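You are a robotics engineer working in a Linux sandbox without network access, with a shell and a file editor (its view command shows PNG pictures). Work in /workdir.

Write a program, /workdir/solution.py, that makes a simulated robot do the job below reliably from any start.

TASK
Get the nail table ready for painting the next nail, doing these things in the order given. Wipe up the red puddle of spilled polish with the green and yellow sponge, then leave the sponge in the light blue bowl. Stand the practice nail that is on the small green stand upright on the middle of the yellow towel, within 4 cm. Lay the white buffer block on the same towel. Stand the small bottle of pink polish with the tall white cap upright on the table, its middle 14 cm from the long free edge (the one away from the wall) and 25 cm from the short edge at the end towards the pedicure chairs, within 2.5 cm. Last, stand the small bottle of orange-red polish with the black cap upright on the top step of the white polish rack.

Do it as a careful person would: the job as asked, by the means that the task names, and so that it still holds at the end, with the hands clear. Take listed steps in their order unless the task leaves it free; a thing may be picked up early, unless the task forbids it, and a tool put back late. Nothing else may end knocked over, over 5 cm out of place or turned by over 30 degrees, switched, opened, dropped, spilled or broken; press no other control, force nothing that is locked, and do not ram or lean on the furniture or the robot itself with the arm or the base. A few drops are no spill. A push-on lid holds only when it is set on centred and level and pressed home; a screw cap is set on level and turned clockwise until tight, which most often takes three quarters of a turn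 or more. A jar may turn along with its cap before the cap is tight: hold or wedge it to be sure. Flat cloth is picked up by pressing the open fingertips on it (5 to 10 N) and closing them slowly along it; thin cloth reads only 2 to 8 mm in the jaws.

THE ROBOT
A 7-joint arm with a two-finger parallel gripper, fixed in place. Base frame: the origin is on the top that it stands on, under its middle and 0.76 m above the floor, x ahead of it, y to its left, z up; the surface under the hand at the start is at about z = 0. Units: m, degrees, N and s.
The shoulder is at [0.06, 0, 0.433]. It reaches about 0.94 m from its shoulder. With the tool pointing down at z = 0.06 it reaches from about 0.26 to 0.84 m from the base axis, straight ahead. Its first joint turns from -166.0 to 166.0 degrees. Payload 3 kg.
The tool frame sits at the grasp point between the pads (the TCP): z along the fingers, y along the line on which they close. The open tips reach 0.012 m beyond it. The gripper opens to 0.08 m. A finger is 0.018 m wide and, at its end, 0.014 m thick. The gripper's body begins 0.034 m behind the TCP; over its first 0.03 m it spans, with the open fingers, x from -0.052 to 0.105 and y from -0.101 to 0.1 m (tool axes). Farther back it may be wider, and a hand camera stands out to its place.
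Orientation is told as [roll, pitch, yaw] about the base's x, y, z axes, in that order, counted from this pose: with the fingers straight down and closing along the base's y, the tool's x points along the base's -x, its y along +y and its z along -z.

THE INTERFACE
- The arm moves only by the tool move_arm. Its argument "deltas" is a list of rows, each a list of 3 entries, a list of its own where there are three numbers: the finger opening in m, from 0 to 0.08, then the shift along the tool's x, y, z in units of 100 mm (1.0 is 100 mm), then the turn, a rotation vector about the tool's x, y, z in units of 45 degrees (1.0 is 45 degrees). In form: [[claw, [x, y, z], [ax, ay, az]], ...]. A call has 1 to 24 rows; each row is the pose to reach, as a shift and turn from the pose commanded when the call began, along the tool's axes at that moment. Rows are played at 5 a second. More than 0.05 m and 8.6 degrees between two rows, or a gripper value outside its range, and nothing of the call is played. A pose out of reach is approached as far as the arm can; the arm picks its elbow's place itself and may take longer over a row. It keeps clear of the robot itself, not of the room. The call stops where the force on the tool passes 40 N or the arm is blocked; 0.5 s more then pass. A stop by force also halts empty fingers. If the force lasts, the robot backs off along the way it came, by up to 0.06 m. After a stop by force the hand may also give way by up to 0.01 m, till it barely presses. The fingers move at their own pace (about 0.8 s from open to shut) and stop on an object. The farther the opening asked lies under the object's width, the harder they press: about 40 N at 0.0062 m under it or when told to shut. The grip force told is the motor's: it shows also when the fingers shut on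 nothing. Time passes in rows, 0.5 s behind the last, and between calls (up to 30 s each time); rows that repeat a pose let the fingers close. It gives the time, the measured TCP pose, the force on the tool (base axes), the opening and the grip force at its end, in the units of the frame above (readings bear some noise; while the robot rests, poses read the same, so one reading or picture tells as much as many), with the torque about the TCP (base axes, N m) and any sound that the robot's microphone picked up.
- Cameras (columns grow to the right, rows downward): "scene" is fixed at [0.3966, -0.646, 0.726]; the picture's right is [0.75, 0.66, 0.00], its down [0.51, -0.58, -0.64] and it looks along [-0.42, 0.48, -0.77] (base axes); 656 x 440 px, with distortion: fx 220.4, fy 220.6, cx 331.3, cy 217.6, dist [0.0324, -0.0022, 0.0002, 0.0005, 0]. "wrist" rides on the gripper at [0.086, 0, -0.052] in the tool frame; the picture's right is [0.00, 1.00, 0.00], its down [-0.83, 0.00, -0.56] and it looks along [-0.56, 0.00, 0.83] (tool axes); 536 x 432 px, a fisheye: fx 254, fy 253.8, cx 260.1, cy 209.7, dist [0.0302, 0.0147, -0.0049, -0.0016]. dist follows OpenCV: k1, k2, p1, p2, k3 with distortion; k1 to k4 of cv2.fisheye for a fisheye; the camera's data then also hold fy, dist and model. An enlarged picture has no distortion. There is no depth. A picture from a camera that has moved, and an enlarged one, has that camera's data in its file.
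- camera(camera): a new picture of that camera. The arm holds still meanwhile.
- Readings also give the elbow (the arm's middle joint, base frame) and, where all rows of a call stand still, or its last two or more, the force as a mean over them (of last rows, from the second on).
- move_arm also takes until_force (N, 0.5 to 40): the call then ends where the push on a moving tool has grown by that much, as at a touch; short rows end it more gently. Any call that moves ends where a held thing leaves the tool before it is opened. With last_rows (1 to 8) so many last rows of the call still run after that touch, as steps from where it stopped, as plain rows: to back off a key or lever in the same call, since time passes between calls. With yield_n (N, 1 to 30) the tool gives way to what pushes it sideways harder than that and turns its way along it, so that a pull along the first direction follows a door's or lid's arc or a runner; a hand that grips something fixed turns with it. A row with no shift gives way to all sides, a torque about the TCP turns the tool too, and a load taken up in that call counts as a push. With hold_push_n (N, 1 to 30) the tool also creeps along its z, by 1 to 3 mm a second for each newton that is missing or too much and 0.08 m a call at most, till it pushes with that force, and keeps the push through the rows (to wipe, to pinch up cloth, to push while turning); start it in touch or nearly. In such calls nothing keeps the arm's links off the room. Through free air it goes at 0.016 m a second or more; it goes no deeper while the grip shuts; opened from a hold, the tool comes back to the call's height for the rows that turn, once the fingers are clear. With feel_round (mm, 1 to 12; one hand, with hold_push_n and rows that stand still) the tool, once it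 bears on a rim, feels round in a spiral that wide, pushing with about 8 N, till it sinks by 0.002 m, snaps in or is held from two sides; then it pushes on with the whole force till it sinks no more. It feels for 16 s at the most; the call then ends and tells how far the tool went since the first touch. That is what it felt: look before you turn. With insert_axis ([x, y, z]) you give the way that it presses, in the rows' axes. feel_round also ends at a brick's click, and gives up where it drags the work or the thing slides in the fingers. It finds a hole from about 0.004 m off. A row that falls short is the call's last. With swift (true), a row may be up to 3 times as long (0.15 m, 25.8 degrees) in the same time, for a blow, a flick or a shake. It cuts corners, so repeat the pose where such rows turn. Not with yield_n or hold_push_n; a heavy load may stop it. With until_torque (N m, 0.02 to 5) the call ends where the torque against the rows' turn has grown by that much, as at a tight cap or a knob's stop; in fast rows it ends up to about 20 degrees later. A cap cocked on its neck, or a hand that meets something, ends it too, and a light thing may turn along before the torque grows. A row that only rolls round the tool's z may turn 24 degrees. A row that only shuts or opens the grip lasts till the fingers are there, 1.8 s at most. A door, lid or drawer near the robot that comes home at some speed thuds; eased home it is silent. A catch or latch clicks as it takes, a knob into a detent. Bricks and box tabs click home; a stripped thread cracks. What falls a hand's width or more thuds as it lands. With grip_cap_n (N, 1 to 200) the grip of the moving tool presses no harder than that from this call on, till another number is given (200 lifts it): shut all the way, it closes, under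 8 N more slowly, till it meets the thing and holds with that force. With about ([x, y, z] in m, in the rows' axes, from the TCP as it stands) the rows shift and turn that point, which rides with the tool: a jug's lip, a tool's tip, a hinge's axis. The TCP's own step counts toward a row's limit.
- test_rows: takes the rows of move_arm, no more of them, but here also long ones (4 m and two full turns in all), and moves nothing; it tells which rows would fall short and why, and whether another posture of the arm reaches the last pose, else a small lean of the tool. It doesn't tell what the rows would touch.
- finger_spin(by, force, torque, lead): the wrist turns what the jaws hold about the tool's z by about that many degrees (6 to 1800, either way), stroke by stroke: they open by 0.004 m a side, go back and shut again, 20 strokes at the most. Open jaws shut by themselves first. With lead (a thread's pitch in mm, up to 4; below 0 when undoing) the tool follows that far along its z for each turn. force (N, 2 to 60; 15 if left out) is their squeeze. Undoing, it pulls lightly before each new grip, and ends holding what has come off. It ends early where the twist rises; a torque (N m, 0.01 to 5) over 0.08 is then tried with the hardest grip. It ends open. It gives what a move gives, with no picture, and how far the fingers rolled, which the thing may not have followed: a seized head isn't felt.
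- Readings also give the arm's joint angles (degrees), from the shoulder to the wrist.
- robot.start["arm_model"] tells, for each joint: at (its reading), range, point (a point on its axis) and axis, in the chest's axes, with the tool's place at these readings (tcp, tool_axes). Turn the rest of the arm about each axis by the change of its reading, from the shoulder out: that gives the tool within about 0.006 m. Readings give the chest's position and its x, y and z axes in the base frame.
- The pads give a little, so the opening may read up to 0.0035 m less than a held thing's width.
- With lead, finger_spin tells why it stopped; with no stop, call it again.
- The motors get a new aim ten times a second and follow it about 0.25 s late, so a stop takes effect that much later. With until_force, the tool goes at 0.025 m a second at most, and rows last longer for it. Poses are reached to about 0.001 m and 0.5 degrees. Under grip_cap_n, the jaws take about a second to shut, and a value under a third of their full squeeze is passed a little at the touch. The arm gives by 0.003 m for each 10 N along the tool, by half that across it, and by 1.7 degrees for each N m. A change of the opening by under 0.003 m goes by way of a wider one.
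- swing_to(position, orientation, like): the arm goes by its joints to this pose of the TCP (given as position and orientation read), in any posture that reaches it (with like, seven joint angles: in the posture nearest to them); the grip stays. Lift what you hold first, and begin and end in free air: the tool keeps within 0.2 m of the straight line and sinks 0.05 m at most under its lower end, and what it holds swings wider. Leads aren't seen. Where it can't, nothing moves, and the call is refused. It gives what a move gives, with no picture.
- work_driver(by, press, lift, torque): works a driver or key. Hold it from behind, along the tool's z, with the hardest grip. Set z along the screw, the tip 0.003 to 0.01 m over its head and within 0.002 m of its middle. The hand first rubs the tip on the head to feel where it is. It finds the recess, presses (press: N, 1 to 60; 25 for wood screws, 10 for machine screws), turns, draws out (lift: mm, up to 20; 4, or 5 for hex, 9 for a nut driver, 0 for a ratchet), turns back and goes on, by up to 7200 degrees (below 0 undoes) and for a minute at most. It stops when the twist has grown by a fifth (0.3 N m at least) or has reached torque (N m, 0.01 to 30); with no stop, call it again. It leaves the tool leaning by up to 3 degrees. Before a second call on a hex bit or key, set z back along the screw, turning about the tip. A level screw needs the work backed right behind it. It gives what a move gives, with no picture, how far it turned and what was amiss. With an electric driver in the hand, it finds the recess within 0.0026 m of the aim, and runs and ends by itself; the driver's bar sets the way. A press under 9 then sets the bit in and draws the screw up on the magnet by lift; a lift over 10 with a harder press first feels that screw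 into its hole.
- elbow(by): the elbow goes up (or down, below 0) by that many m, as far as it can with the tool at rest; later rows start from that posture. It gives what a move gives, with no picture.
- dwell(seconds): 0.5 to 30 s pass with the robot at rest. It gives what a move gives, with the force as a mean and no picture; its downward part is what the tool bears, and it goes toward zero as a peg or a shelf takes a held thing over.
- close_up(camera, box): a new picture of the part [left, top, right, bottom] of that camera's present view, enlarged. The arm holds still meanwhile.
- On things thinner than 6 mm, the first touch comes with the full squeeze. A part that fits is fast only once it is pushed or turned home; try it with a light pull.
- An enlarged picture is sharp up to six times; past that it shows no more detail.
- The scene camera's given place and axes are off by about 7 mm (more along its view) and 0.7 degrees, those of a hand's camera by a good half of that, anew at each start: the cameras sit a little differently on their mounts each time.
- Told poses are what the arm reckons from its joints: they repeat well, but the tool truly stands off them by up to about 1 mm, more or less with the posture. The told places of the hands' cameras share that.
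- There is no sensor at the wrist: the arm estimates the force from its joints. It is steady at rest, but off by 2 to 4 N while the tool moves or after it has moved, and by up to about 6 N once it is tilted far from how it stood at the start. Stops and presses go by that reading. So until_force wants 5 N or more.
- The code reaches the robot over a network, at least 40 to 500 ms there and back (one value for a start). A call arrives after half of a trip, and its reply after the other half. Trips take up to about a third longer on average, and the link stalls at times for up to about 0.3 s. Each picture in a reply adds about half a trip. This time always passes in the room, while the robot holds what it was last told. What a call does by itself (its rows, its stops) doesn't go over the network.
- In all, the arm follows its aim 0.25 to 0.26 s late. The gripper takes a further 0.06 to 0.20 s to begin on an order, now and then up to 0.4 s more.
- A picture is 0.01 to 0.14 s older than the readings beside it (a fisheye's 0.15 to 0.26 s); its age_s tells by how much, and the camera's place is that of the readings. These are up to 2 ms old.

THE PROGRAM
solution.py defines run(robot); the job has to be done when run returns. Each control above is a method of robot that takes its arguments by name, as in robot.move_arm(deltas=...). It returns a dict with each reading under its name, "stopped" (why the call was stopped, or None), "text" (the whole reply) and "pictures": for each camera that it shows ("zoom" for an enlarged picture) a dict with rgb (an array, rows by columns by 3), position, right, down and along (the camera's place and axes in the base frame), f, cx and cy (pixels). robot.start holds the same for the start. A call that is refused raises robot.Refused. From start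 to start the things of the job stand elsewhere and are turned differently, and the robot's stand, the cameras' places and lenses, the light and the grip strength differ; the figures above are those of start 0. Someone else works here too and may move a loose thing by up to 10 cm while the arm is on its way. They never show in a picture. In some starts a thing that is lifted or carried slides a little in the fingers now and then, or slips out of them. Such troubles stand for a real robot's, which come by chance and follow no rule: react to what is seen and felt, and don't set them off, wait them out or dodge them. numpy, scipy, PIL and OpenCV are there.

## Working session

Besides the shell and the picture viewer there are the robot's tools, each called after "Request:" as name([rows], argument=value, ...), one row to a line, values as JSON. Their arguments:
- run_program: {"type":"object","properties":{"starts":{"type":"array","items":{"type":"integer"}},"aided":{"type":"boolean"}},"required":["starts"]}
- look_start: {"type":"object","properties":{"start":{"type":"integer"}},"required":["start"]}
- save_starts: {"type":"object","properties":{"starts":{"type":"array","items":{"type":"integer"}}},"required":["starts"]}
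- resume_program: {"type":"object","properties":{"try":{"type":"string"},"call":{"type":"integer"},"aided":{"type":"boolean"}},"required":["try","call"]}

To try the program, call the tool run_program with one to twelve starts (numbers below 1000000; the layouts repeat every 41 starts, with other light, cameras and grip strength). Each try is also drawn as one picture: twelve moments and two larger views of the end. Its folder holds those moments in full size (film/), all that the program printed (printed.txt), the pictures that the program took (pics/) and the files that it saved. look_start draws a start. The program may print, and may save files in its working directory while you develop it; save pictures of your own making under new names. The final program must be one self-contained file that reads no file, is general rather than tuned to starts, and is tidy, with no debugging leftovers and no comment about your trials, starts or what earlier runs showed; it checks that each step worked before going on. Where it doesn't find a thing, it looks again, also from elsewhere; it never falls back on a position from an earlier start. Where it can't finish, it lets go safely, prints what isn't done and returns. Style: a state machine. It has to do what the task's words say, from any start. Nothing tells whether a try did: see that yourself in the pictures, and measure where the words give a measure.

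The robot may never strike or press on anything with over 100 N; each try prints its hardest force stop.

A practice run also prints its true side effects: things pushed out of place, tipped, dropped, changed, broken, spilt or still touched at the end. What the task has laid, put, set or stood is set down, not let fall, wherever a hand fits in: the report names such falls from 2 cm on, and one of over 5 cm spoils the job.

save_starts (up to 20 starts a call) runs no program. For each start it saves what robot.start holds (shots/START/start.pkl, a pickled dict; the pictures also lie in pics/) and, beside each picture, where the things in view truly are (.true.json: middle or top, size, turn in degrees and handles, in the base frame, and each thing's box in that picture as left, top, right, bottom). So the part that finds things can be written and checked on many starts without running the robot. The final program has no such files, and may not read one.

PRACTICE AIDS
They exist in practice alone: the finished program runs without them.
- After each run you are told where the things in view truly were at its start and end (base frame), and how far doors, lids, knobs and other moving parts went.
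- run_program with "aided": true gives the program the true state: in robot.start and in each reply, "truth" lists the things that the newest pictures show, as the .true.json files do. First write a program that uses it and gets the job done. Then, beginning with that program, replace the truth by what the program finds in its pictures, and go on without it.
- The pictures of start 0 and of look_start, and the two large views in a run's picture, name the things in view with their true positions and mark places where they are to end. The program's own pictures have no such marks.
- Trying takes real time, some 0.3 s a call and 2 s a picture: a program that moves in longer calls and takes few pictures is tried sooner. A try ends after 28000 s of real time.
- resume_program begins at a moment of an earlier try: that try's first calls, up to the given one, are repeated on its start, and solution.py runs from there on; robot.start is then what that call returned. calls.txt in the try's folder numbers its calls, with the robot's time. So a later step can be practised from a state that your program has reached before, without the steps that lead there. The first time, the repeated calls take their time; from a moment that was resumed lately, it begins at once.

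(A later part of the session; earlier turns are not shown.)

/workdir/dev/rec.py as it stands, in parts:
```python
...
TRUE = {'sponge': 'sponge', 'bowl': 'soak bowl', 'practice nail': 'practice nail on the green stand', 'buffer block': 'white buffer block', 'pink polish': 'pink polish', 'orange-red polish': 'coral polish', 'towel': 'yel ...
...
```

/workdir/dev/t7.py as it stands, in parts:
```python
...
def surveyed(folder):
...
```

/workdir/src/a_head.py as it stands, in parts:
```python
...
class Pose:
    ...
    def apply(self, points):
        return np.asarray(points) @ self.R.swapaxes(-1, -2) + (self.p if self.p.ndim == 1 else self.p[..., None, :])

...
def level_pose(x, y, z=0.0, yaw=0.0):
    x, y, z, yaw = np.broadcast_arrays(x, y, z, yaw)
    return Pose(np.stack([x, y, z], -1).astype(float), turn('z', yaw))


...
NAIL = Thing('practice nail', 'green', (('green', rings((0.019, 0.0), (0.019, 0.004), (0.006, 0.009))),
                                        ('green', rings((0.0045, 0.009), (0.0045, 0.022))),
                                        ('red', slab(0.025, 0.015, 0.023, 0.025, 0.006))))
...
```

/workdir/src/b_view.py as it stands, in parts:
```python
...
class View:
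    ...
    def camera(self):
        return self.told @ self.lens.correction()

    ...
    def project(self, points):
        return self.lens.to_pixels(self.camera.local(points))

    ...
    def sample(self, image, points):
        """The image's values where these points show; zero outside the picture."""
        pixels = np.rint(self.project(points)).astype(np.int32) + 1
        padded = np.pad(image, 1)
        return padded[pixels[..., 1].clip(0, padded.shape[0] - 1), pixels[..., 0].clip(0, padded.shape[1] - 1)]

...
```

```bash
cd /workdir && cat src/g_job.py
```

```text
# ----------------------------------------------------------------------------------------------------- the job

PINK_PLACE = (0.14, -0.25, 0.0)         # in the table's frame
STROKE = 0.035                          # of the sponge, to each side
YAWS = np.radians(np.arange(0, 360, 10))
SETBACKS = 6                            # allowed for each chore
MOST_STEPS = 90

# Where the hand looks from: x, y and z in the table's frame, and yaw to it and tilt in degrees.
LOOKOUTS = ((0.38, -1.02, 0.36, -90, 5), (0.42, -1.18, 0.33, 30, 5), (0.47, -0.98, 0.33, 90, 0),
            (0.50, -0.75, 0.31, 180, 0), (0.30, -0.42, 0.40, 90, 12), (0.26, -0.26, 0.33, 20, 0),
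            (0.50, -0.52, 0.31, -40, 0), (0.56, -0.72, 0.27, 0, 8))


@dataclass(frozen=True)
class Chore:
    """A thing to be moved, and how it is held."""
    thing: Thing
    words: str
    base: Thing                         # what it goes on or in, or None for the table
    width: float                        # between the fingers
    gaps: tuple                         # least and most that the fingers read when they hold it
    force: float
    height: float                       # of the grip above its foot
    tilts: tuple                        # of the hand, in degrees
    offsets: tuple = (0.0,)             # of the grip along the thing
    skews: tuple = (0,)                 # by which the closing fingers may turn it, in degrees

    def grips(self):
        """The tool's possible poses in the thing's frame, and a cost for each."""
        offset, tilt = (grid.ravel() for grid in np.meshgrid(self.offsets, np.radians(self.tilts)))
        height = np.maximum(self.height, 0.0015 + 0.012 * np.cos(tilt) + 0.009 * abs(np.sin(tilt)))
        grips = Pose(np.c_[offset, 0 * offset, height], tool_axes(0.0, tilt))
        room = box_distance(grips.apply(HAND_POINTS), self.thing.points.min(0), self.thing.points.max(0)).min(1)
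        return grips, (tilt / 0.35) ** 2 + (offset / 0.015) ** 2 + BLOCKED * (room < 0.004)


TILTS = tuple(range(-50, 61, 10))
CHORES = (Chore(SPONGE, 'leave the sponge in the bowl', BOWL, 0.06, (0.028, 0.064), 10, 0.025,
                (-20, -10, 0, 10, 20, 30), (-0.024, -0.012, 0.0, 0.012, 0.024)),
          Chore(NAIL, 'stand the practice nail on the middle of the towel', TOWEL, 0.016, (0.008, 0.028), 15, 0.024,
                TILTS, skews=(0, 20, -20, 40, -40)),
          Chore(BUFFER, 'lay the buffer block on the towel', TOWEL, 0.025, (0.020, 0.029), 20, 0.016, TILTS,
                (-0.03, -0.015, 0.0, 0.015, 0.03), (0, 20, -20, 40, -40)),
          Chore(PINK, 'stand the pink polish at its place', None, 0.022, (0.014, 0.025), 20, 0.058, TILTS),
          Chore(CORAL, "stand the orange-red polish on the rack's top step", RACK, 0.022, (0.014, 0.025), 20, 0.058,
                TILTS))


class State(Enum):
    """Each state but the last is a method of Job, which gives the next state."""
    SURVEY = auto()
    SEARCH = auto()
    REACH = auto()
    GRIP = auto()
    WIPE = auto()
    CHECK_WIPE = auto()
    CARRY = auto()
    SET_DOWN = auto()
    CHECK_PLACE = auto()
    RECOVER = auto()
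    GIVE_UP = auto()
    WITHDRAW = auto()
    DONE = auto()


class Job:
    def __init__(self, robot):
        self.robot, self.arm, self.linkage = robot, Arm(robot), Linkage(robot.start)
        picture = robot.start['pictures']['wrist']
        self.lens = Lens(picture)
        self.eye = self.arm.pose.local(picture['position'])
        self.scene = self.planner = None
        self.chores = list(CHORES)          # still to do
        self.spill = None                   # the chart's cells that are still red
        self.wipes = 0
        self.held = None                    # the tool's pose in the frame of the thing that it holds
        self.goal = self.next_hold = self.opening = None
        self.setbacks = 0

    @property
    def chore(self):
        return self.chores[0]

    @property
    def must_wipe(self):
        return self.spill is None or self.spill.any()

    def run(self):
        state = State.SURVEY
        for step in itertools.count():
            if state is State.DONE:
                break
            if step == MOST_STEPS:
                state = State.GIVE_UP
            try:
                state = getattr(self, state.name.lower())()
            except (Trouble, self.robot.Refused) as trouble:
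                print(f'{state.name}: {trouble}')
                self.setbacks += 1
                if state in (State.GIVE_UP, State.WITHDRAW):
                    state = State.DONE
                else:
                    state = State.RECOVER if self.setbacks <= SETBACKS else State.GIVE_UP
        undone = ['wipe up the puddle'] * bool(self.must_wipe) + [chore.words for chore in self.chores]
        print('Not done: ' + '; '.join(undone) + '.' if undone else 'The table is ready.')

    # ---- looking and moving

    def look(self):
        tool = self.arm.pose
        screens = [(tool, box) for box in finger_boxes(self.arm.gap) + HAND_BOXES[:3]]
        screens += [(BASE, box) for box in STAND_BOXES]
        if self.held is not None:
            points = self.chore.thing.points
            screens.append((tool @ self.held.inverse(), (points.min(0) - 0.003, points.max(0) + 0.003)))
        return View(self.arm.picture(), self.lens, screens)

    def is_holding(self):
        return self.arm.claw == 0 and within(self.arm.gap, *self.chore.gaps)

    def check_hold(self):
        if self.held is not None and not self.is_holding():
            raise Trouble(f'the {self.chore.thing.name} has left the fingers')

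    def travel(self, goal):
        points = hand_points(self.arm.gap)
        if self.held is not None:
            points = np.vstack([points, self.held.local(self.chore.thing.bulk)])
        self.scene.furnish(None if self.held is None else self.chore.thing)
        arm = self.arm
        for pose, angles in zip(*self.planner.path(arm.pose, arm.joints, goal, points, self.held is not None)):
            arrived = arm.swing(pose, angles)
            self.check_hold()
            if not arrived:
                raise Trouble(f'the hand did not get there ({arm.stopped})')

    def back_off(self, distance=HOVER):
        self.arm.move_to(backed_off(self.arm.pose, distance), 0.02)

    def choose(self, site, grips, grip_costs=0.0):
        """The best stance at a site, and the grip that goes with it."""
        costs = self.planner.site_costs(site, grips, self.arm.pose) + grip_costs
        stance, grip = np.unravel_index(costs.argmin(), costs.shape)
        if costs[stance, grip] >= BLOCKED:
            raise Trouble('the hand has no room there, or cannot reach it')
        return site.stances[stance], grips[grip]

    def look_at(self, point, others=(), distance=0.28):
        """Takes a view of a point from where nothing hides it, away from the other views."""
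        axes = tool_axes(0.0, np.radians([-20, 0, 20, 40]))
        aim = unit(np.array([-0.3 if self.held is None else -0.05, 0.0, 1.0]))
        grips = Pose(-axes @ (self.eye + distance * aim), axes)
        stances = level_pose(*point, YAWS[::2])
        self.scene.furnish(None if self.held is None else self.chore.thing)
        eyes = (stances[:, None] @ grips).apply(self.eye[None])
        sight_lines = point + np.linspace(0.25, 0.6, 8)[:, None] * (eyes - point)
        costs = 20.0 * (self.scene.room.clearance_at(sight_lines) < 0.008)
        for view in others:
            costs += 15 * np.exp(-np.linalg.norm(eyes[..., 0, :] - view.camera.p, axis=-1) / 0.1)
        stance, grip = self.choose(Site(stances, self.arm.gap, NO_POINTS), grips, costs + [1, 0, 0.5, 2])
        self.travel(stance @ grip)
        return self.look()

    def look_all_round(self):
        """Takes a view from each lookout, drawn into the arm's easy reach."""
        views = []
        for x, y, z, yaw, tilt in LOOKOUTS:
            tool = self.scene.table @ Pose(np.array([x, y, z]), tool_axes(np.radians(yaw), np.radians(tilt)))
            self.travel(from_station(to_station(tool).clip([-2, 0.33, 0, -3.3, -1], [2, 0.62, 1, 1.7, 1])))
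            views.append(self.look())
        return views

    # ---- where things go

    def wipe_site(self):
        cells = self.scene.chart.points[self.spill]
        stances = level_pose(*(cells.min(0) + cells.max(0)) / 2, YAWS)
        breadth = np.ptp(stances.inverse().apply(cells)[..., 1], axis=1)
        sweep = list(itertools.product((-STROKE, STROKE), (-0.014, 0.014), (0.0,)))
        return Site(stances, 0.05, SPONGE.bulk, sweep, 100 * breadth)

    def place_site(self):
        chore, poses = self.chore, self.scene.poses
        gap, load = min(chore.gaps[1] + 0.012, 0.072), chore.thing.bulk
        if chore.thing is SPONGE:
            return Site(poses[BOWL] @ level_pose(0, 0, 0.021, YAWS), gap, NO_POINTS)
        if chore.thing is NAIL:
            short, yaw = (grid.ravel() for grid in np.meshgrid([0.0, 0.012, 0.022, 0.032], YAWS))
            spots = poses[TOWEL].p[:2] + short[:, None] * unit(SHOULDER - poses[TOWEL].p[:2])
            return Site(level_pose(*spots.T, TOWEL_TOP, yaw), gap, load, preference=(short / 0.01) ** 2)
        if chore.thing is BUFFER:
            x, y, yaw = (grid.ravel() for grid in np.meshgrid(*[[-0.07, 0.0, 0.07]] * 2, np.radians(range(0, 360, 30))))
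            stances = level_pose(x, y, TOWEL_TOP, yaw)[np.hypot(x, y) > 0]
            return Site(poses[TOWEL] @ stances, gap, load,
                        preference=60 * abs(stances.apply(load)[..., :2]).max((1, 2)).clip(0.09))
        if chore.thing is PINK:
            return Site(self.scene.table @ level_pose(*PINK_PLACE, YAWS), gap, load)
        along = np.mean(self.scene.slot)
        return Site(poses[RACK] @ level_pose(0, along, TOP_STEP, YAWS), gap, load[load[:, 2] > 0.02])

    def is_in_place(self):
        thing, poses = self.chore.thing, self.scene.poses
        base = self.scene.table if self.chore.base is None else poses[self.chore.base]
        x, y, z = base.local(poses[thing].p)
        if thing is BUFFER:
            return abs(base.local(poses[thing].apply(thing.points))[:, :2]).max() < 0.135
        if thing is PINK:
            return np.hypot(x - PINK_PLACE[0], y - PINK_PLACE[1]) < 0.012
        if thing is CORAL:
            return abs(x) < 0.014 and abs(y) < 0.145 and z > TOP_STEP / 2
        return np.hypot(x, y) < (0.025 if thing is SPONGE else 0.038)

    # ---- the states

    def survey(self):
        """Finds the table, calibrates the camera, finds the things and maps the rest."""
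        arm, views = self.arm, []
        azimuth, radius, _, twist, tilt = to_station(arm.pose)
        arm.move_to(from_station([azimuth, min(radius, 0.38), 0.38, twist, tilt]), 0.04)
        for azimuth in (65, 5, -55):
            lookout = from_station([[np.radians(azimuth), 0.27, 0.42, 0.0, np.radians(22)]])
            arm.swing(lookout[0], self.linkage.solve(lookout)[0][0])
            views.append(self.look())
        self.lens.find_tint(views)
        self.lens.calibrate(views)
        self.settle(guess_table(views))
        for _ in range(2):
            views += self.look_all_round()
            self.lens.calibrate(views)
            self.settle(fit_table(views, self.scene.table))
            missing = [thing.name for thing in THINGS if not self.scene.locate(thing, views)]
            if not missing:
                break
        else:
            raise Trouble('not found: ' + ', '.join(missing))
        self.scene.slot = find_slot(views, self.scene.poses[RACK])
        self.spill = self.scene.puddle = find_puddle(views, self.scene.chart)
        self.scene.map_clutter(views)
        return State.REACH

    def settle(self, table):
        self.scene = Scene(table)
        self.planner = Planner(self.linkage, self.scene.room)

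    def search(self):
        """Looks for the chore's thing: round where it was last, then all over the table."""
        thing, views = self.chore.thing, []
        last = level_pose(*self.scene.poses.pop(thing).p[:2])
        for _ in range(3):
            views.append(self.look_at(last.p, views))
            if len(views) > 1 and self.scene.locate(thing, views, last, 0.3):
                return State.REACH
        if self.scene.locate(thing, views + self.look_all_round()):
            return State.REACH
        self.scene.poses[thing] = last
        raise Trouble(f'the {thing.name} is not found')

    def plan_grip(self):
        """Chooses a grip that suits both the place where the thing is and those where it goes."""
        chore, now = self.chore, self.arm.pose
        pose = self.scene.poses[chore.thing]
        self.scene.furnish(chore.thing)
        grips, costs = chore.grips()
        for site in [self.place_site()] + ([self.wipe_site()] if self.must_wipe else []):
            costs = costs + self.planner.site_costs(site, grips, now).min(0)
        stances = pose @ level_pose(0, 0, 0, YAWS if chore.thing.is_round else np.array([0, np.pi]))
        for trim in (0.0, 0.012, 0.024, 0.036):
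            self.scene.furnish(chore.thing, trim)
            options = []
            for skew in np.radians(chore.skews):
                opening = min(OPEN, chore.width / np.cos(skew) + 0.018 * abs(np.tan(skew)) + 0.02)
                site = Site(stances, opening, chore.thing.bulk, skew=skew)
                total = self.planner.site_costs(site, grips, now) + costs
                stance, grip = np.unravel_index(total.argmin(), total.shape)
                options.append((total.min() + 20 * abs(skew), site.tools(grips)[stance, grip], grips[grip], opening))
            cost, self.goal, self.next_hold, self.opening = min(options, key=lambda option: option[0])
            if cost < BLOCKED:
                return
        raise Trouble(f'the hand has no room to take the {chore.thing.name}')

    def reach(self):
        """Brings the hand over the thing and looks whether it is still there."""
        thing = self.chore.thing
        for _ in range(4):
            self.plan_grip()
            self.travel(backed_off(self.goal, HOVER))
            if self.aim():
                return State.GRIP
        raise Trouble(f'the {thing.name} is seen at a new place each time')

    def aim(self):
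        """Looks at the thing under the hand and sets the goal true on it. Tells whether it is about where it was."""
        thing = self.chore.thing
        before = self.scene.poses[thing]
        if not self.scene.locate(thing, [self.look()], before):
            raise Trouble(f'the {thing.name} is not seen under the hand')
        after = self.scene.poses[thing]
        self.goal = after @ before.inverse() @ self.goal
        return np.linalg.norm(after.apply(thing.points) - before.apply(thing.points), axis=1).max() < 0.008

    def grip(self):
        arm = self.arm
        arm.claw = self.opening
        arm.move_to(backed_off(self.goal, 0.042), 0.02)
        if not self.aim():
            self.back_off(0.04)
            return State.REACH
        arm.move_to(self.goal, 0.005, until_force=7)
        if arm.pose.distance_to(self.goal) > 0.004:
            raise Trouble(f'the hand was stopped on its way down ({arm.stopped})')
        arm.set_fingers(0.0, grip_cap_n=self.chore.force)
        if not self.is_holding():
            raise Trouble(f'the fingers read {arm.gap:.3f} m on the {self.chore.thing.name}')
        self.held = self.next_hold
        self.back_off()
        self.check_hold()
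        return State.WIPE if self.must_wipe else State.CARRY

    def touch_down(self, goal):
        """Lowers the held thing to a pose, and on till it is felt to rest."""
        arm = self.arm
        arm.move_to(backed_off(goal, 0.03), 0.02)
        self.check_hold()
        way = stack([straight(arm.pose, goal.shifted(0.012 * UP)),
                     straight(goal.shifted(0.012 * UP), goal.shifted(-0.012 * UP), 0.002)])
        arm.follow(way, 0.004, until_force=5)
        self.check_hold()
        if arm.pose.p[2] > goal.p[2] + 0.003:
            arm.move_to(goal.shifted(-0.012 * UP), 0.003, until_force=5)
            self.check_hold()
        if arm.pose.p[2] > goal.p[2] + 0.022:
            raise Trouble(f'the {self.chore.thing.name} met something on its way down')

    def wipe(self):
        """Rubs the sponge to and fro over what is red, in lanes."""
        self.scene.furnish(SPONGE)
        stance, _ = self.choose(self.wipe_site(), self.held[None])
        across = stance.local(self.scene.chart.points[self.spill])[:, 1]
        side = np.clip(np.ptp(across) / 2 - 0.018, 0.004, 0.02)
        self.travel(backed_off(stance @ self.held, HOVER))
        self.touch_down(stance @ self.held)
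        middle = self.arm.pose.shifted(-0.003 * UP)
        shifts = [(0.0, 0.0, 0.0)]
        for lane in (0.0, side, -side):
            shifts += [(along * STROKE / 2, lane, 0.0) for along in (1, 2, 1, 0, -1, -2, -1, 0) * 2]
        shifts = (np.array(shifts + [(0.0, 0.0, 0.0)]) + np.r_[0, across.min() + np.ptp(across) / 2, 0]) @ stance.R.T
        rubbed = self.arm.play(stack([middle.shifted(shift) for shift in shifts]))
        self.check_hold()
        if not rubbed:
            raise Trouble(f'the wiping was stopped ({self.arm.stopped})')
        self.wipes += 1
        self.back_off()
        return State.CHECK_WIPE

    def check_wipe(self):
        chart, puddle = self.scene.chart, self.scene.puddle
        views = []
        while len(views) < 3:
            views.append(self.look_at(chart.points[puddle].mean(0), views, 0.24))
            if np.any([view.sample(view.valid, chart.points[puddle]) for view in views], 0).mean() > 0.98:
                break
        red = (share_seen(views, ('reddish',), chart.points) > 0.5) & chart.grown(puddle, 0.008)
        is_clean = red.sum() < 0.04 * puddle.sum()
        if not is_clean and self.wipes < 4:
            self.spill = red
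            return State.WIPE
        if red.sum() > 0.15 * puddle.sum():
            raise Trouble('the puddle does not come off')
        self.spill = np.zeros_like(red)
        return State.CARRY

    def carry(self):
        """Brings the thing over its place and looks whether what it goes on is still there."""
        chore = self.chore
        for _ in range(3):
            self.scene.furnish(chore.thing)
            site = self.place_site()
            stance, _ = self.choose(site, self.held[None])
            self.goal, self.opening = stance @ self.held, site.gap
            self.travel(backed_off(self.goal, HOVER))
            if chore.base is None or self.is_unmoved(chore.base):
                return State.SET_DOWN
            before, views = self.scene.poses[chore.base], []
            while len(views) < 2 or not self.scene.locate(chore.base, views, before):
                if len(views) == 4:
                    raise Trouble(f'the {chore.base.name} is not found')
                views.append(self.look_at(before.p, views, 0.35))
        raise Trouble(f'the {chore.base.name} is seen at a new place each time')

    def is_unmoved(self, thing):
        """Looks at a thing that is partly in sight."""
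        pose, views = self.scene.poses[thing], [self.look()]
        seen = refine(thing, pose, views)
        before, after = agreement(thing, pose, views), agreement(thing, seen, views)
        return after > FOUND and (after - before < 0.08 or seen.distance_to(pose) < 0.008)

    def set_down(self):
        self.touch_down(self.goal)
        if self.chore.thing is SPONGE:
            self.arm.move_to(self.arm.pose.shifted(0.006 * UP))     # lets it spring back
        self.let_go()
        return State.CHECK_PLACE

    def let_go(self):
        pose = self.arm.pose @ self.held.inverse()
        self.scene.poses[self.chore.thing] = level_pose(*pose.p[:2], (self.goal @ self.held.inverse()).p[2], pose.yaw)
        self.arm.set_fingers(self.opening)
        self.held = None
        self.back_off()

    def check_place(self):
        thing = self.chore.thing
        expected, views = self.scene.poses[thing], [self.look()]
        while not self.scene.locate(thing, views, expected, 0.05):
            if len(views) == 3:
                return State.SEARCH
            views.append(self.look_at(expected.p, views))
        if not self.is_in_place():
            raise Trouble(f'the {thing.name} is not at its place')
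        self.chores.pop(0)
        self.setbacks = 0
        return State.REACH if self.chores else State.WITHDRAW

    def recover(self):
        """Gets the hand clear, and goes on with the thing in it or looks for the thing."""
        if self.spill is None:
            return State.SURVEY
        if self.arm.stopped and self.goal is not None:
            self.planner.shunned.append(self.goal)
        if self.held is not None and not self.is_holding():
            self.scene.poses[self.chore.thing] = level_pose(*self.arm.pose.p[:2])
            self.held = None
        if self.held is None:
            self.arm.set_fingers(max(self.opening or OPEN, self.arm.gap))
        self.back_off(np.clip(0.16 - self.arm.pose.p[2], 0.01, HOVER))
        if self.held is None:
            return State.SEARCH
        return State.WIPE if self.must_wipe else State.CARRY

    def give_up(self):
        """Sets a held thing down on free table."""
        if self.held is not None and self.is_holding():
            self.scene.furnish(self.chore.thing)
            spots = self.scene.chart.points[::12, ::12].reshape(-1, 3)
            spots = spots[is_on_table(self.scene.table, spots, 0.08)]
            spots = np.repeat(spots[np.linalg.norm(spots - self.arm.pose.p, axis=1).argsort()[:60]], 6, axis=0)
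            stances = level_pose(*spots.T, np.resize(YAWS[::6], len(spots)))
            stance, _ = self.choose(Site(stances, OPEN, self.chore.thing.bulk), self.held[None])
            self.goal, self.opening = stance @ self.held, min(OPEN, self.chore.width + 0.02)
            self.travel(backed_off(self.goal, HOVER))
            self.touch_down(self.goal)
            self.let_go()
        return State.WITHDRAW

    def withdraw(self):
        if self.scene is not None:
            azimuth, _, _, twist, _ = to_station(self.arm.pose)
            self.travel(from_station([azimuth, 0.38, 0.32, np.clip(twist, -3.0, 1.4), 0.0]))
        return State.DONE


def run(robot):
    Job(robot).run()
```

```bash
cd /workdir && cat dev/rec.py dev/t7.py dev/replay.py dev/build.sh dev/ed.py dev/lg; ls dev runs; nproc; free -g
```

```text
# ======== practice wrapper ========
import pickle, traceback, resource
np.set_printoptions(precision=4, suppress=True, linewidth=220)
TRUE = {'sponge': 'sponge', 'bowl': 'soak bowl', 'practice nail': 'practice nail on the green stand', 'buffer block': 'white buffer block', 'pink polish': 'pink polish', 'orange-red polish': 'coral polish', 'towel': 'yellow hand towel', 'polish rack': 'top step of the polish rack'}
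_log = None; _truth = {}
def log(*a): print(*a, file=_log, flush=True)
def fmt(t): s = to_station(t); return f'p={t.p.round(3)} az={np.degrees(s[0]):.0f} r={s[1]:.2f} tw={np.degrees(s[3]):.0f} tilt={np.degrees(s[4]):.0f}'
class Rec:
    def __init__(s, robot, f):
        s.r = robot; s.f = f; s.start = robot.start; s.Refused = robot.Refused; s.n = 0; s.shut = False; s.h = None; s.p = None; s.put('start', {}, robot.start)
    def put(s, name, kw, d):
        if s.f: pickle.dump((name, kw, d), s.f); s.f.flush()
        if 'deltas' in kw: s.shut = kw['deltas'][-1][0] == 0; s.h = s.h if s.shut else None
        if isinstance(d, dict): s.p = d.get('position', s.p)
        for t in d.get('truth', []) if isinstance(d, dict) else []:
            o = _truth.get(t['name']); c = lambda t: np.array(t.get('centre') or t.get('top'))
            if o and 'pictures' in d and np.linalg.norm(c(o) - c(t)) > 0.006 and 'cap' not in t['name'] and 'swab' not in t['name'] and not (s.shut and c(t)[2] > 0 and np.linalg.norm(c(t) - d.get('position', s.p)) < 0.06): log('      truth:', t['name'], c(o), '->', c(t), 'tilt', t.get('tilt'))
            _truth[t['name']] = t
            if s.shut and 'orientation' in d and t['name'] in TRUE.values() and t['name'] not in ('soak bowl', 'yellow hand towel') and np.linalg.norm(c(t) - d['position']) < 0.06:
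                tool = Pose(np.array(d['position']), Rotation.from_euler('xyz', d['orientation'], degrees=True).as_matrix() @ TOOL_DOWN)
                h = np.r_[1000 * tool.local(c(t)), t.get('tilt') or 0]
                if s.h is None or abs(h - s.h).max() > 2.5: log('      inhand', h.round(0)); s.h = h
    def __getattr__(s, name):
        def call(**kw):
            s.n += 1
            if s.n > 420: log('CALL CAP'); raise SystemExit
            try: d = getattr(s.r, name)(**kw)
            except s.Refused as e:
                s.put(name, kw, str(e)); log(f'   {s.n} {name} REFUSED', e); raise
            if 'position' in d:
                o = {k: v for k, v in kw.items() if k not in ('deltas', 'position', 'orientation', 'like')}
                log(f"   {s.n} {name[:5]} {len(kw.get('deltas', []))} t={d['time_s']:.0f} p={np.array(d['position'])} F={np.round(d['ft_force'], 1)} gap={d['finger_gap']:.4f} q={np.round(d['joint angles']).astype(int)} {o or ''} {d['stopped'] or ''}")
            else: log(f'   {s.n} {name}')
            s.put(name, kw, d)
            return d
        return call
def _wrap(cls, name, after):
    f = getattr(cls, name)
    def g(self, *a, **k):
        r = f(self, *a, **k); after(self, r, *a, **k); return r
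    setattr(cls, name, g)
_find = find
def find(thing, views, *a, **k):
    pose, sc = _find(thing, views, *a, **k); t = _truth.get(TRUE[thing.name])
    err = '' if t is None or pose is None else (1000 * (pose.p[:2] - (t.get('centre') or t['top'])[:2])).round(1)
    log(f'  find {thing.name} n={len(views)} score={sc:.2f}', None if pose is None else f'{pose.p.round(3)} yaw={np.degrees(pose.yaw):.0f} up={pose.R[2,2]:.2f}', 'err', err, '' if t is None or pose is None or 'yaw' not in t else f"tyaw={t['yaw']:.0f}")
    return pose, sc
for _s in State:
    if _s is not State.DONE:
        def _mk(f, n):
            def g(self):
                log(f'{n} [{self.chores[0].thing.name if self.chores else ""}] cpu={time.process_time():.0f}')
                try: return f(self)
                except Exception as e: log('!!!', repr(e)); raise
            return g
        setattr(Job, _s.name.lower(), _mk(getattr(Job, _s.name.lower()), _s.name))
_wrap(Job, 'plan_grip', lambda s, r: log('  grip plan', fmt(s.goal), 'hold', s.next_hold.p, 'open', round(s.opening, 3), 'clear', s.scene.room.clearance(s.goal[None], hand_points(s.opening))))
_wrap(Job, 'choose', lambda s, r, site, *a: log('  chosen', fmt(r[0] @ r[1]), 'clear', s.scene.room.clearance((r[0] @ r[1])[None], hand_points(site.gap))))
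_wrap(Planner, 'path', lambda s, r, a, q, b, pts, ld: log(f'  path n={len(r[0])} top={r[0].p[:,2].max():.2f} cost={s.way_cost(np.vstack([q, r[1]]), pts, ld):.1f} q={np.degrees(r[1][-1]).round().astype(int)}'))
_wrap(Lens, 'calibrate', lambda s, r, v: log('  cal', (s.error * 1000).round(1)))
def run(robot, record=True):
    global _log
    _log = open('log.txt' if record else '/workdir/dev/replay.txt', 'w')
    job = Job(Rec(robot, open('rec.pkl', 'wb') if record else None))
    try: job.run()
    except (Exception, SystemExit): log(traceback.format_exc()); print('CRASH')
    log('END cpu', time.process_time(), 'mem', resource.getrusage(0).ru_maxrss >> 10)
    return job
"""plans the whole job from the survey of recorded tries"""
from replay import *
def surveyed(folder):
    recs=records(folder); job=Job(Fake(recs,None)); views=[]
    for n,k,d in recs[1:]:
        if isinstance(d,dict) and 'position' in d: job.arm.read(d)
        if n=='camera':
            job.arm.picture=lambda:d['pictures']['wrist']; v=job.look(); v.rgb=d['pictures']['wrist']['rgb']; v.n=len(views); views.append(v)
            if len(views)==11: break
    job.lens.find_tint(views[:3]); job.lens.calibrate(views[:3]); f=guess_table(views[:3]); job.lens.calibrate(views); job.settle(fit_table(views,f)); sc=job.scene
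    ok=[sc.locate(t,views) for t in THINGS]; assert all(ok),ok
    sc.slot=find_slot(views,sc.poses[RACK]); job.spill=sc.puddle=find_puddle(views,sc.chart); sc.map_clutter(views); job.views=views
    job.truth={t['name']:t for t in recs[0][2].get('truth',[])}
    return job
def f2(t): s = to_station(t); return f'r={s[1]:.2f} tw={np.degrees(s[3]):.0f} ti={np.degrees(s[4]):.0f}'
def plan_all(job):
    sc=job.scene
    def go(g,pts,ld):
        P,Q=job.planner.path(job.arm.pose,job.arm.joints,backed_off(g,HOVER),pts,ld); c=job.planner.way_cost(np.vstack([job.arm.joints,Q]),pts,ld); job.arm.pose,job.arm.joints=P[-1],Q[-1]
        return f'[{len(P)} {P.p[:,2].max():.2f} {c:.0f} j5,6={np.degrees(Q[-1][4]):.0f},{np.degrees(Q[-1][5]):.0f}]'
    while job.chores:
        t0=time.time(); th=job.chore.thing; o=th.name[:4]
        try:
            job.plan_grip(); o+=f' {f2(job.goal)} off={job.next_hold.p[0]} op={job.opening:.3f} c={sc.room.clearance(job.goal[None],hand_points(job.opening))[0]:.3f}'
            sc.furnish(); o+=go(job.goal,hand_points(.05),False)
            job.held=job.next_hold; sc.furnish(th)
            for site in ([job.wipe_site()] if th is SPONGE else [])+[job.place_site()]:
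                st,_=job.choose(site,job.held[None]); g=st@job.held
                o+=f' | {f2(g)} c={sc.room.clearance(g[None],hand_points(site.gap))[0]:.3f}'+go(g,np.vstack([hand_points(.04),job.held.local(th.bulk)]),True)
            sc.poses[th]=st
        except Trouble as e: o+=' !!! '+str(e)
        print('  ',o,f'{time.time()-t0:.1f}s'); job.chores.pop(0); job.spill=job.spill*False; job.held=None
if __name__=='__main__':
    import replay as R; R.__dict__['_log']=open('/dev/null','w')
    for f in sys.argv[1:]:
        job=surveyed('runs/'+f); n=job.scene.poses[NAIL]; t=job.truth[TRUE[NAIL.name]]
        print(f,'nail',(n.p[:2]-t['centre'][:2]).round(4),round(np.degrees(n.yaw)-t['yaw'])%180,round(agreement(NAIL,n,job.views),2)); plan_all(job)
"""replay(folder): runs the current source against the recorded replies; stops where the calls differ."""
import sys,pickle,os; sys.path.insert(0,'/workdir/dev')
exec(open('/workdir/dev/sol.py').read()+open('/workdir/dev/rec.py').read(),globals())
from mont import mont
time.sleep=lambda s:None
def records(folder):
    f=open(folder+'/rec.pkl','rb'); out=[]
    while True:
        try: out.append(pickle.load(f))
        except Exception: return out
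class End(BaseException): pass
class Fake:
    class Refused(Exception): pass
    def __init__(s,recs,upto): s.recs=recs; s.start=recs[0][2]; s.i=0; s.upto=upto or len(recs)-1
    def __getattr__(s,name):
        def call(**kw):
            s.i+=1
            if s.i>s.upto or s.recs[s.i][0]!=name: raise End(f'call {s.i}: {name} vs {s.recs[min(s.i,len(s.recs)-1)][0]}')
            d=s.recs[s.i][2]
            if isinstance(d,str): raise s.Refused(d)
            return d
        return call
def replay(folder,upto=None):
    global _log
    _log=open('/workdir/dev/replay.txt','w'); job=Job(Rec(Fake(records(folder),upto),None))
    job.seen=[]; look=job.look
    def l(): v=look(); v.n=job.robot.n; v.rgb=job.robot.r.recs[job.robot.r.i][2]['pictures']['wrist']['rgb']; job.seen.append(v); return v
    job.look=l
    try: job.run()
    except End as e: print('end:',e)
    return job

def overlay(v,items=(),colours=()):
    im=v.rgb[...,::-1].copy(); im[~v.valid]=im[~v.valid]*.6
    for c,col in zip(colours,((255,0,255),(0,255,0),(255,128,0),(0,0,255))): im[v.mask(c)]=im[v.mask(c)]*.4+np.array(col)*.6
    for th,pose in items:
        for _,pts in th.parts: cv2.polylines(im,[cv2.convexHull(np.rint(v.project(pose.apply(pts))).astype(np.int32))],True,(0,0,0),1)
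    cv2.putText(im,str(v.n),(5,20),0,.7,(0,255,255),2); return im
#!/bin/bash
# usage: build.sh [dbg]
cd /workdir; cat src/*.py > dev/sol.py
if [ "$1" = dbg ]; then cat dev/sol.py dev/rec.py > solution.py; elif [ "$1" = final ]; then cp dev/sol.py solution.py; fi
def sub(f,a,b,n=1):
    f='/workdir/src/'+f if '/' not in f else f
    s=open(f).read(); assert s.count(a)>=1,(f,a[:80]); open(f,'w').write(s.replace(a,b) if n==0 else s.replace(a,b,n))
def between(f,a,b,new):
    """replace from the start of a up to (not including) b; b=None -> to the end"""
    f='/workdir/src/'+f if '/' not in f else f
    s=open(f).read(); i=s.index(a); j=len(s) if b is None else s.index(b,i+1); open(f,'w').write(s[:i]+new+s[j:])
#!/bin/bash
# lg folder pattern nlines [nth]
grep -m${4:-1} -A$3 "$2" /workdir/runs/$1/log.txt | tail -n $(($3+1)) | sed 's/move_//; s/ cpu=.*//; s/  */ /g; s/; the commanded.*//; s/stopped in row/STOP/; s/the force on the tool changed.*//' | cut -c1-170
dev:
base.py
build.sh
c1.py
c2.py
data.py
e0.npy
e1.py
ed.py
geo.py
hand.py
lg
m.png
m0.png
m1.png
m2.png
mont.py
rec.py
replay.py
replay.txt
showlog.py
sol.py
t1.py
t2.py
t3.py
t4.py
t5.py
t6.py
t7.py
t8.py
t9.py
tab.py
v0.py
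v1.py
x.py

runs:
002_start1
005_start0
006_start0
007_start0
008_start0
009_start14
009_start16
009_start17
009_start20
009_start3
009_start35
009_start4
009_start9
010_start0
010_start14
010_start20
010_start3
010_start35
010_start4
011_start0
011_start20
011_start4
012_start0
012_start14
012_start16
012_start17
012_start20
012_start35
012_start5
012_start9
2
               total        used        free      shared  buff/cache   available
Mem:               3           0           3           0           0           3
Swap:              0           0           0
```

```bash
cd /workdir && cat dev/mont.py && cat > dev/t10.py <<'E'
from t7 import *
import replay as R; R.__dict__['_log']=open('/dev/null','w')
ims=[]
for f in sys.argv[1:]:
    job=surveyed('runs/'+f); n=job.scene.poses[NAIL]; t=job.truth[TRUE[NAIL.name]]
    print(f,t,np.degrees(n.yaw))
    vs=sorted([v for v in job.views if v.sample(v.valid,n.p[None])[0]],key=lambda v:np.linalg.norm(v.camera.p-n.p))[:3]
    for v in vs:
        c=v.project(n.p+[0,0,.015]); K=8; h=24
        M=np.array([[K,0,K*(h-c[0])],[0,K,K*(h-c[1])]]); im=cv2.warpAffine(v.rgb[...,::-1],M,(2*h*K,2*h*K),flags=cv2.INTER_CUBIC)
        for pose,col in ((n,(0,0,0)),(level_pose(*t['centre'][:2],0,np.radians(t['yaw'])),(255,255,0))):
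            px=(v.project(pose.apply(NAIL.parts[2][1]))-c+h)*K
            cv2.polylines(im,[cv2.convexHull(np.rint(px).astype(np.int32))],True,col,1)
        ims.append(im)
    while len(ims)%3: ims.append(ims[-1]*0)
cv2.imwrite('dev/m.png',np.vstack([np.hstack(ims[i:i+3]) for i in range(0,len(ims),3)]))
E
python dev/t10.py 012_start{5,9,16,35}
```

```text
import sys,cv2,numpy as np
def mont(ims,cols,out,w=536,h=None):
    h=h or max(int(i.shape[0]*w/i.shape[1]) for i in ims)
    T=[]
    for i in ims:
        s=min(w/i.shape[1],h/i.shape[0]); i=cv2.resize(i,(int(i.shape[1]*s),int(i.shape[0]*s)),interpolation=cv2.INTER_AREA if s<1 else cv2.INTER_LINEAR)
        if i.ndim==2: i=cv2.cvtColor(i,cv2.COLOR_GRAY2BGR)
        t=np.zeros((h,w,3),np.uint8); t[:i.shape[0],:i.shape[1]]=i; T.append(t)
    while len(T)%cols: T.append(np.zeros((h,w,3),np.uint8))
    cv2.imwrite(out,np.vstack([np.hstack(T[i:i+cols]) for i in range(0,len(T),cols)]))
if __name__=='__main__':
    mont([cv2.imread(f) for f in sys.argv[4:]],int(sys.argv[2]),sys.argv[1],int(sys.argv[3]))
012_start5 {'name': 'practice nail on the green stand', 'centre': [0.379, 0.153, 0.013], 'size': [0.038, 0.038, 0.026], 'yaw': -132.0, 'tilt': 0, 'foot_top_z': [0.0, 0.026]} -105.87914008235008
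012_start9 {'name': 'practice nail on the green stand', 'centre': [0.337, 0.292, 0.013], 'size': [0.038, 0.038, 0.026], 'yaw': -129.0, 'tilt': 0, 'foot_top_z': [0.0, 0.026]} 82.42619295429714
012_start16 {'name': 'practice nail on the green stand', 'centre': [0.327, 0.131, 0.013], 'size': [0.038, 0.038, 0.026], 'yaw': -15.0, 'tilt': 0, 'foot_top_z': [0.0, 0.026]} 112.77828553457482
012_start35 {'name': 'practice nail on the green stand', 'centre': [0.342, -0.064, 0.013], 'size': [0.038, 0.038, 0.026], 'yaw': -79.0, 'tilt': 0, 'foot_top_z': [0.0, 0.026]} 93.45713781662275
```

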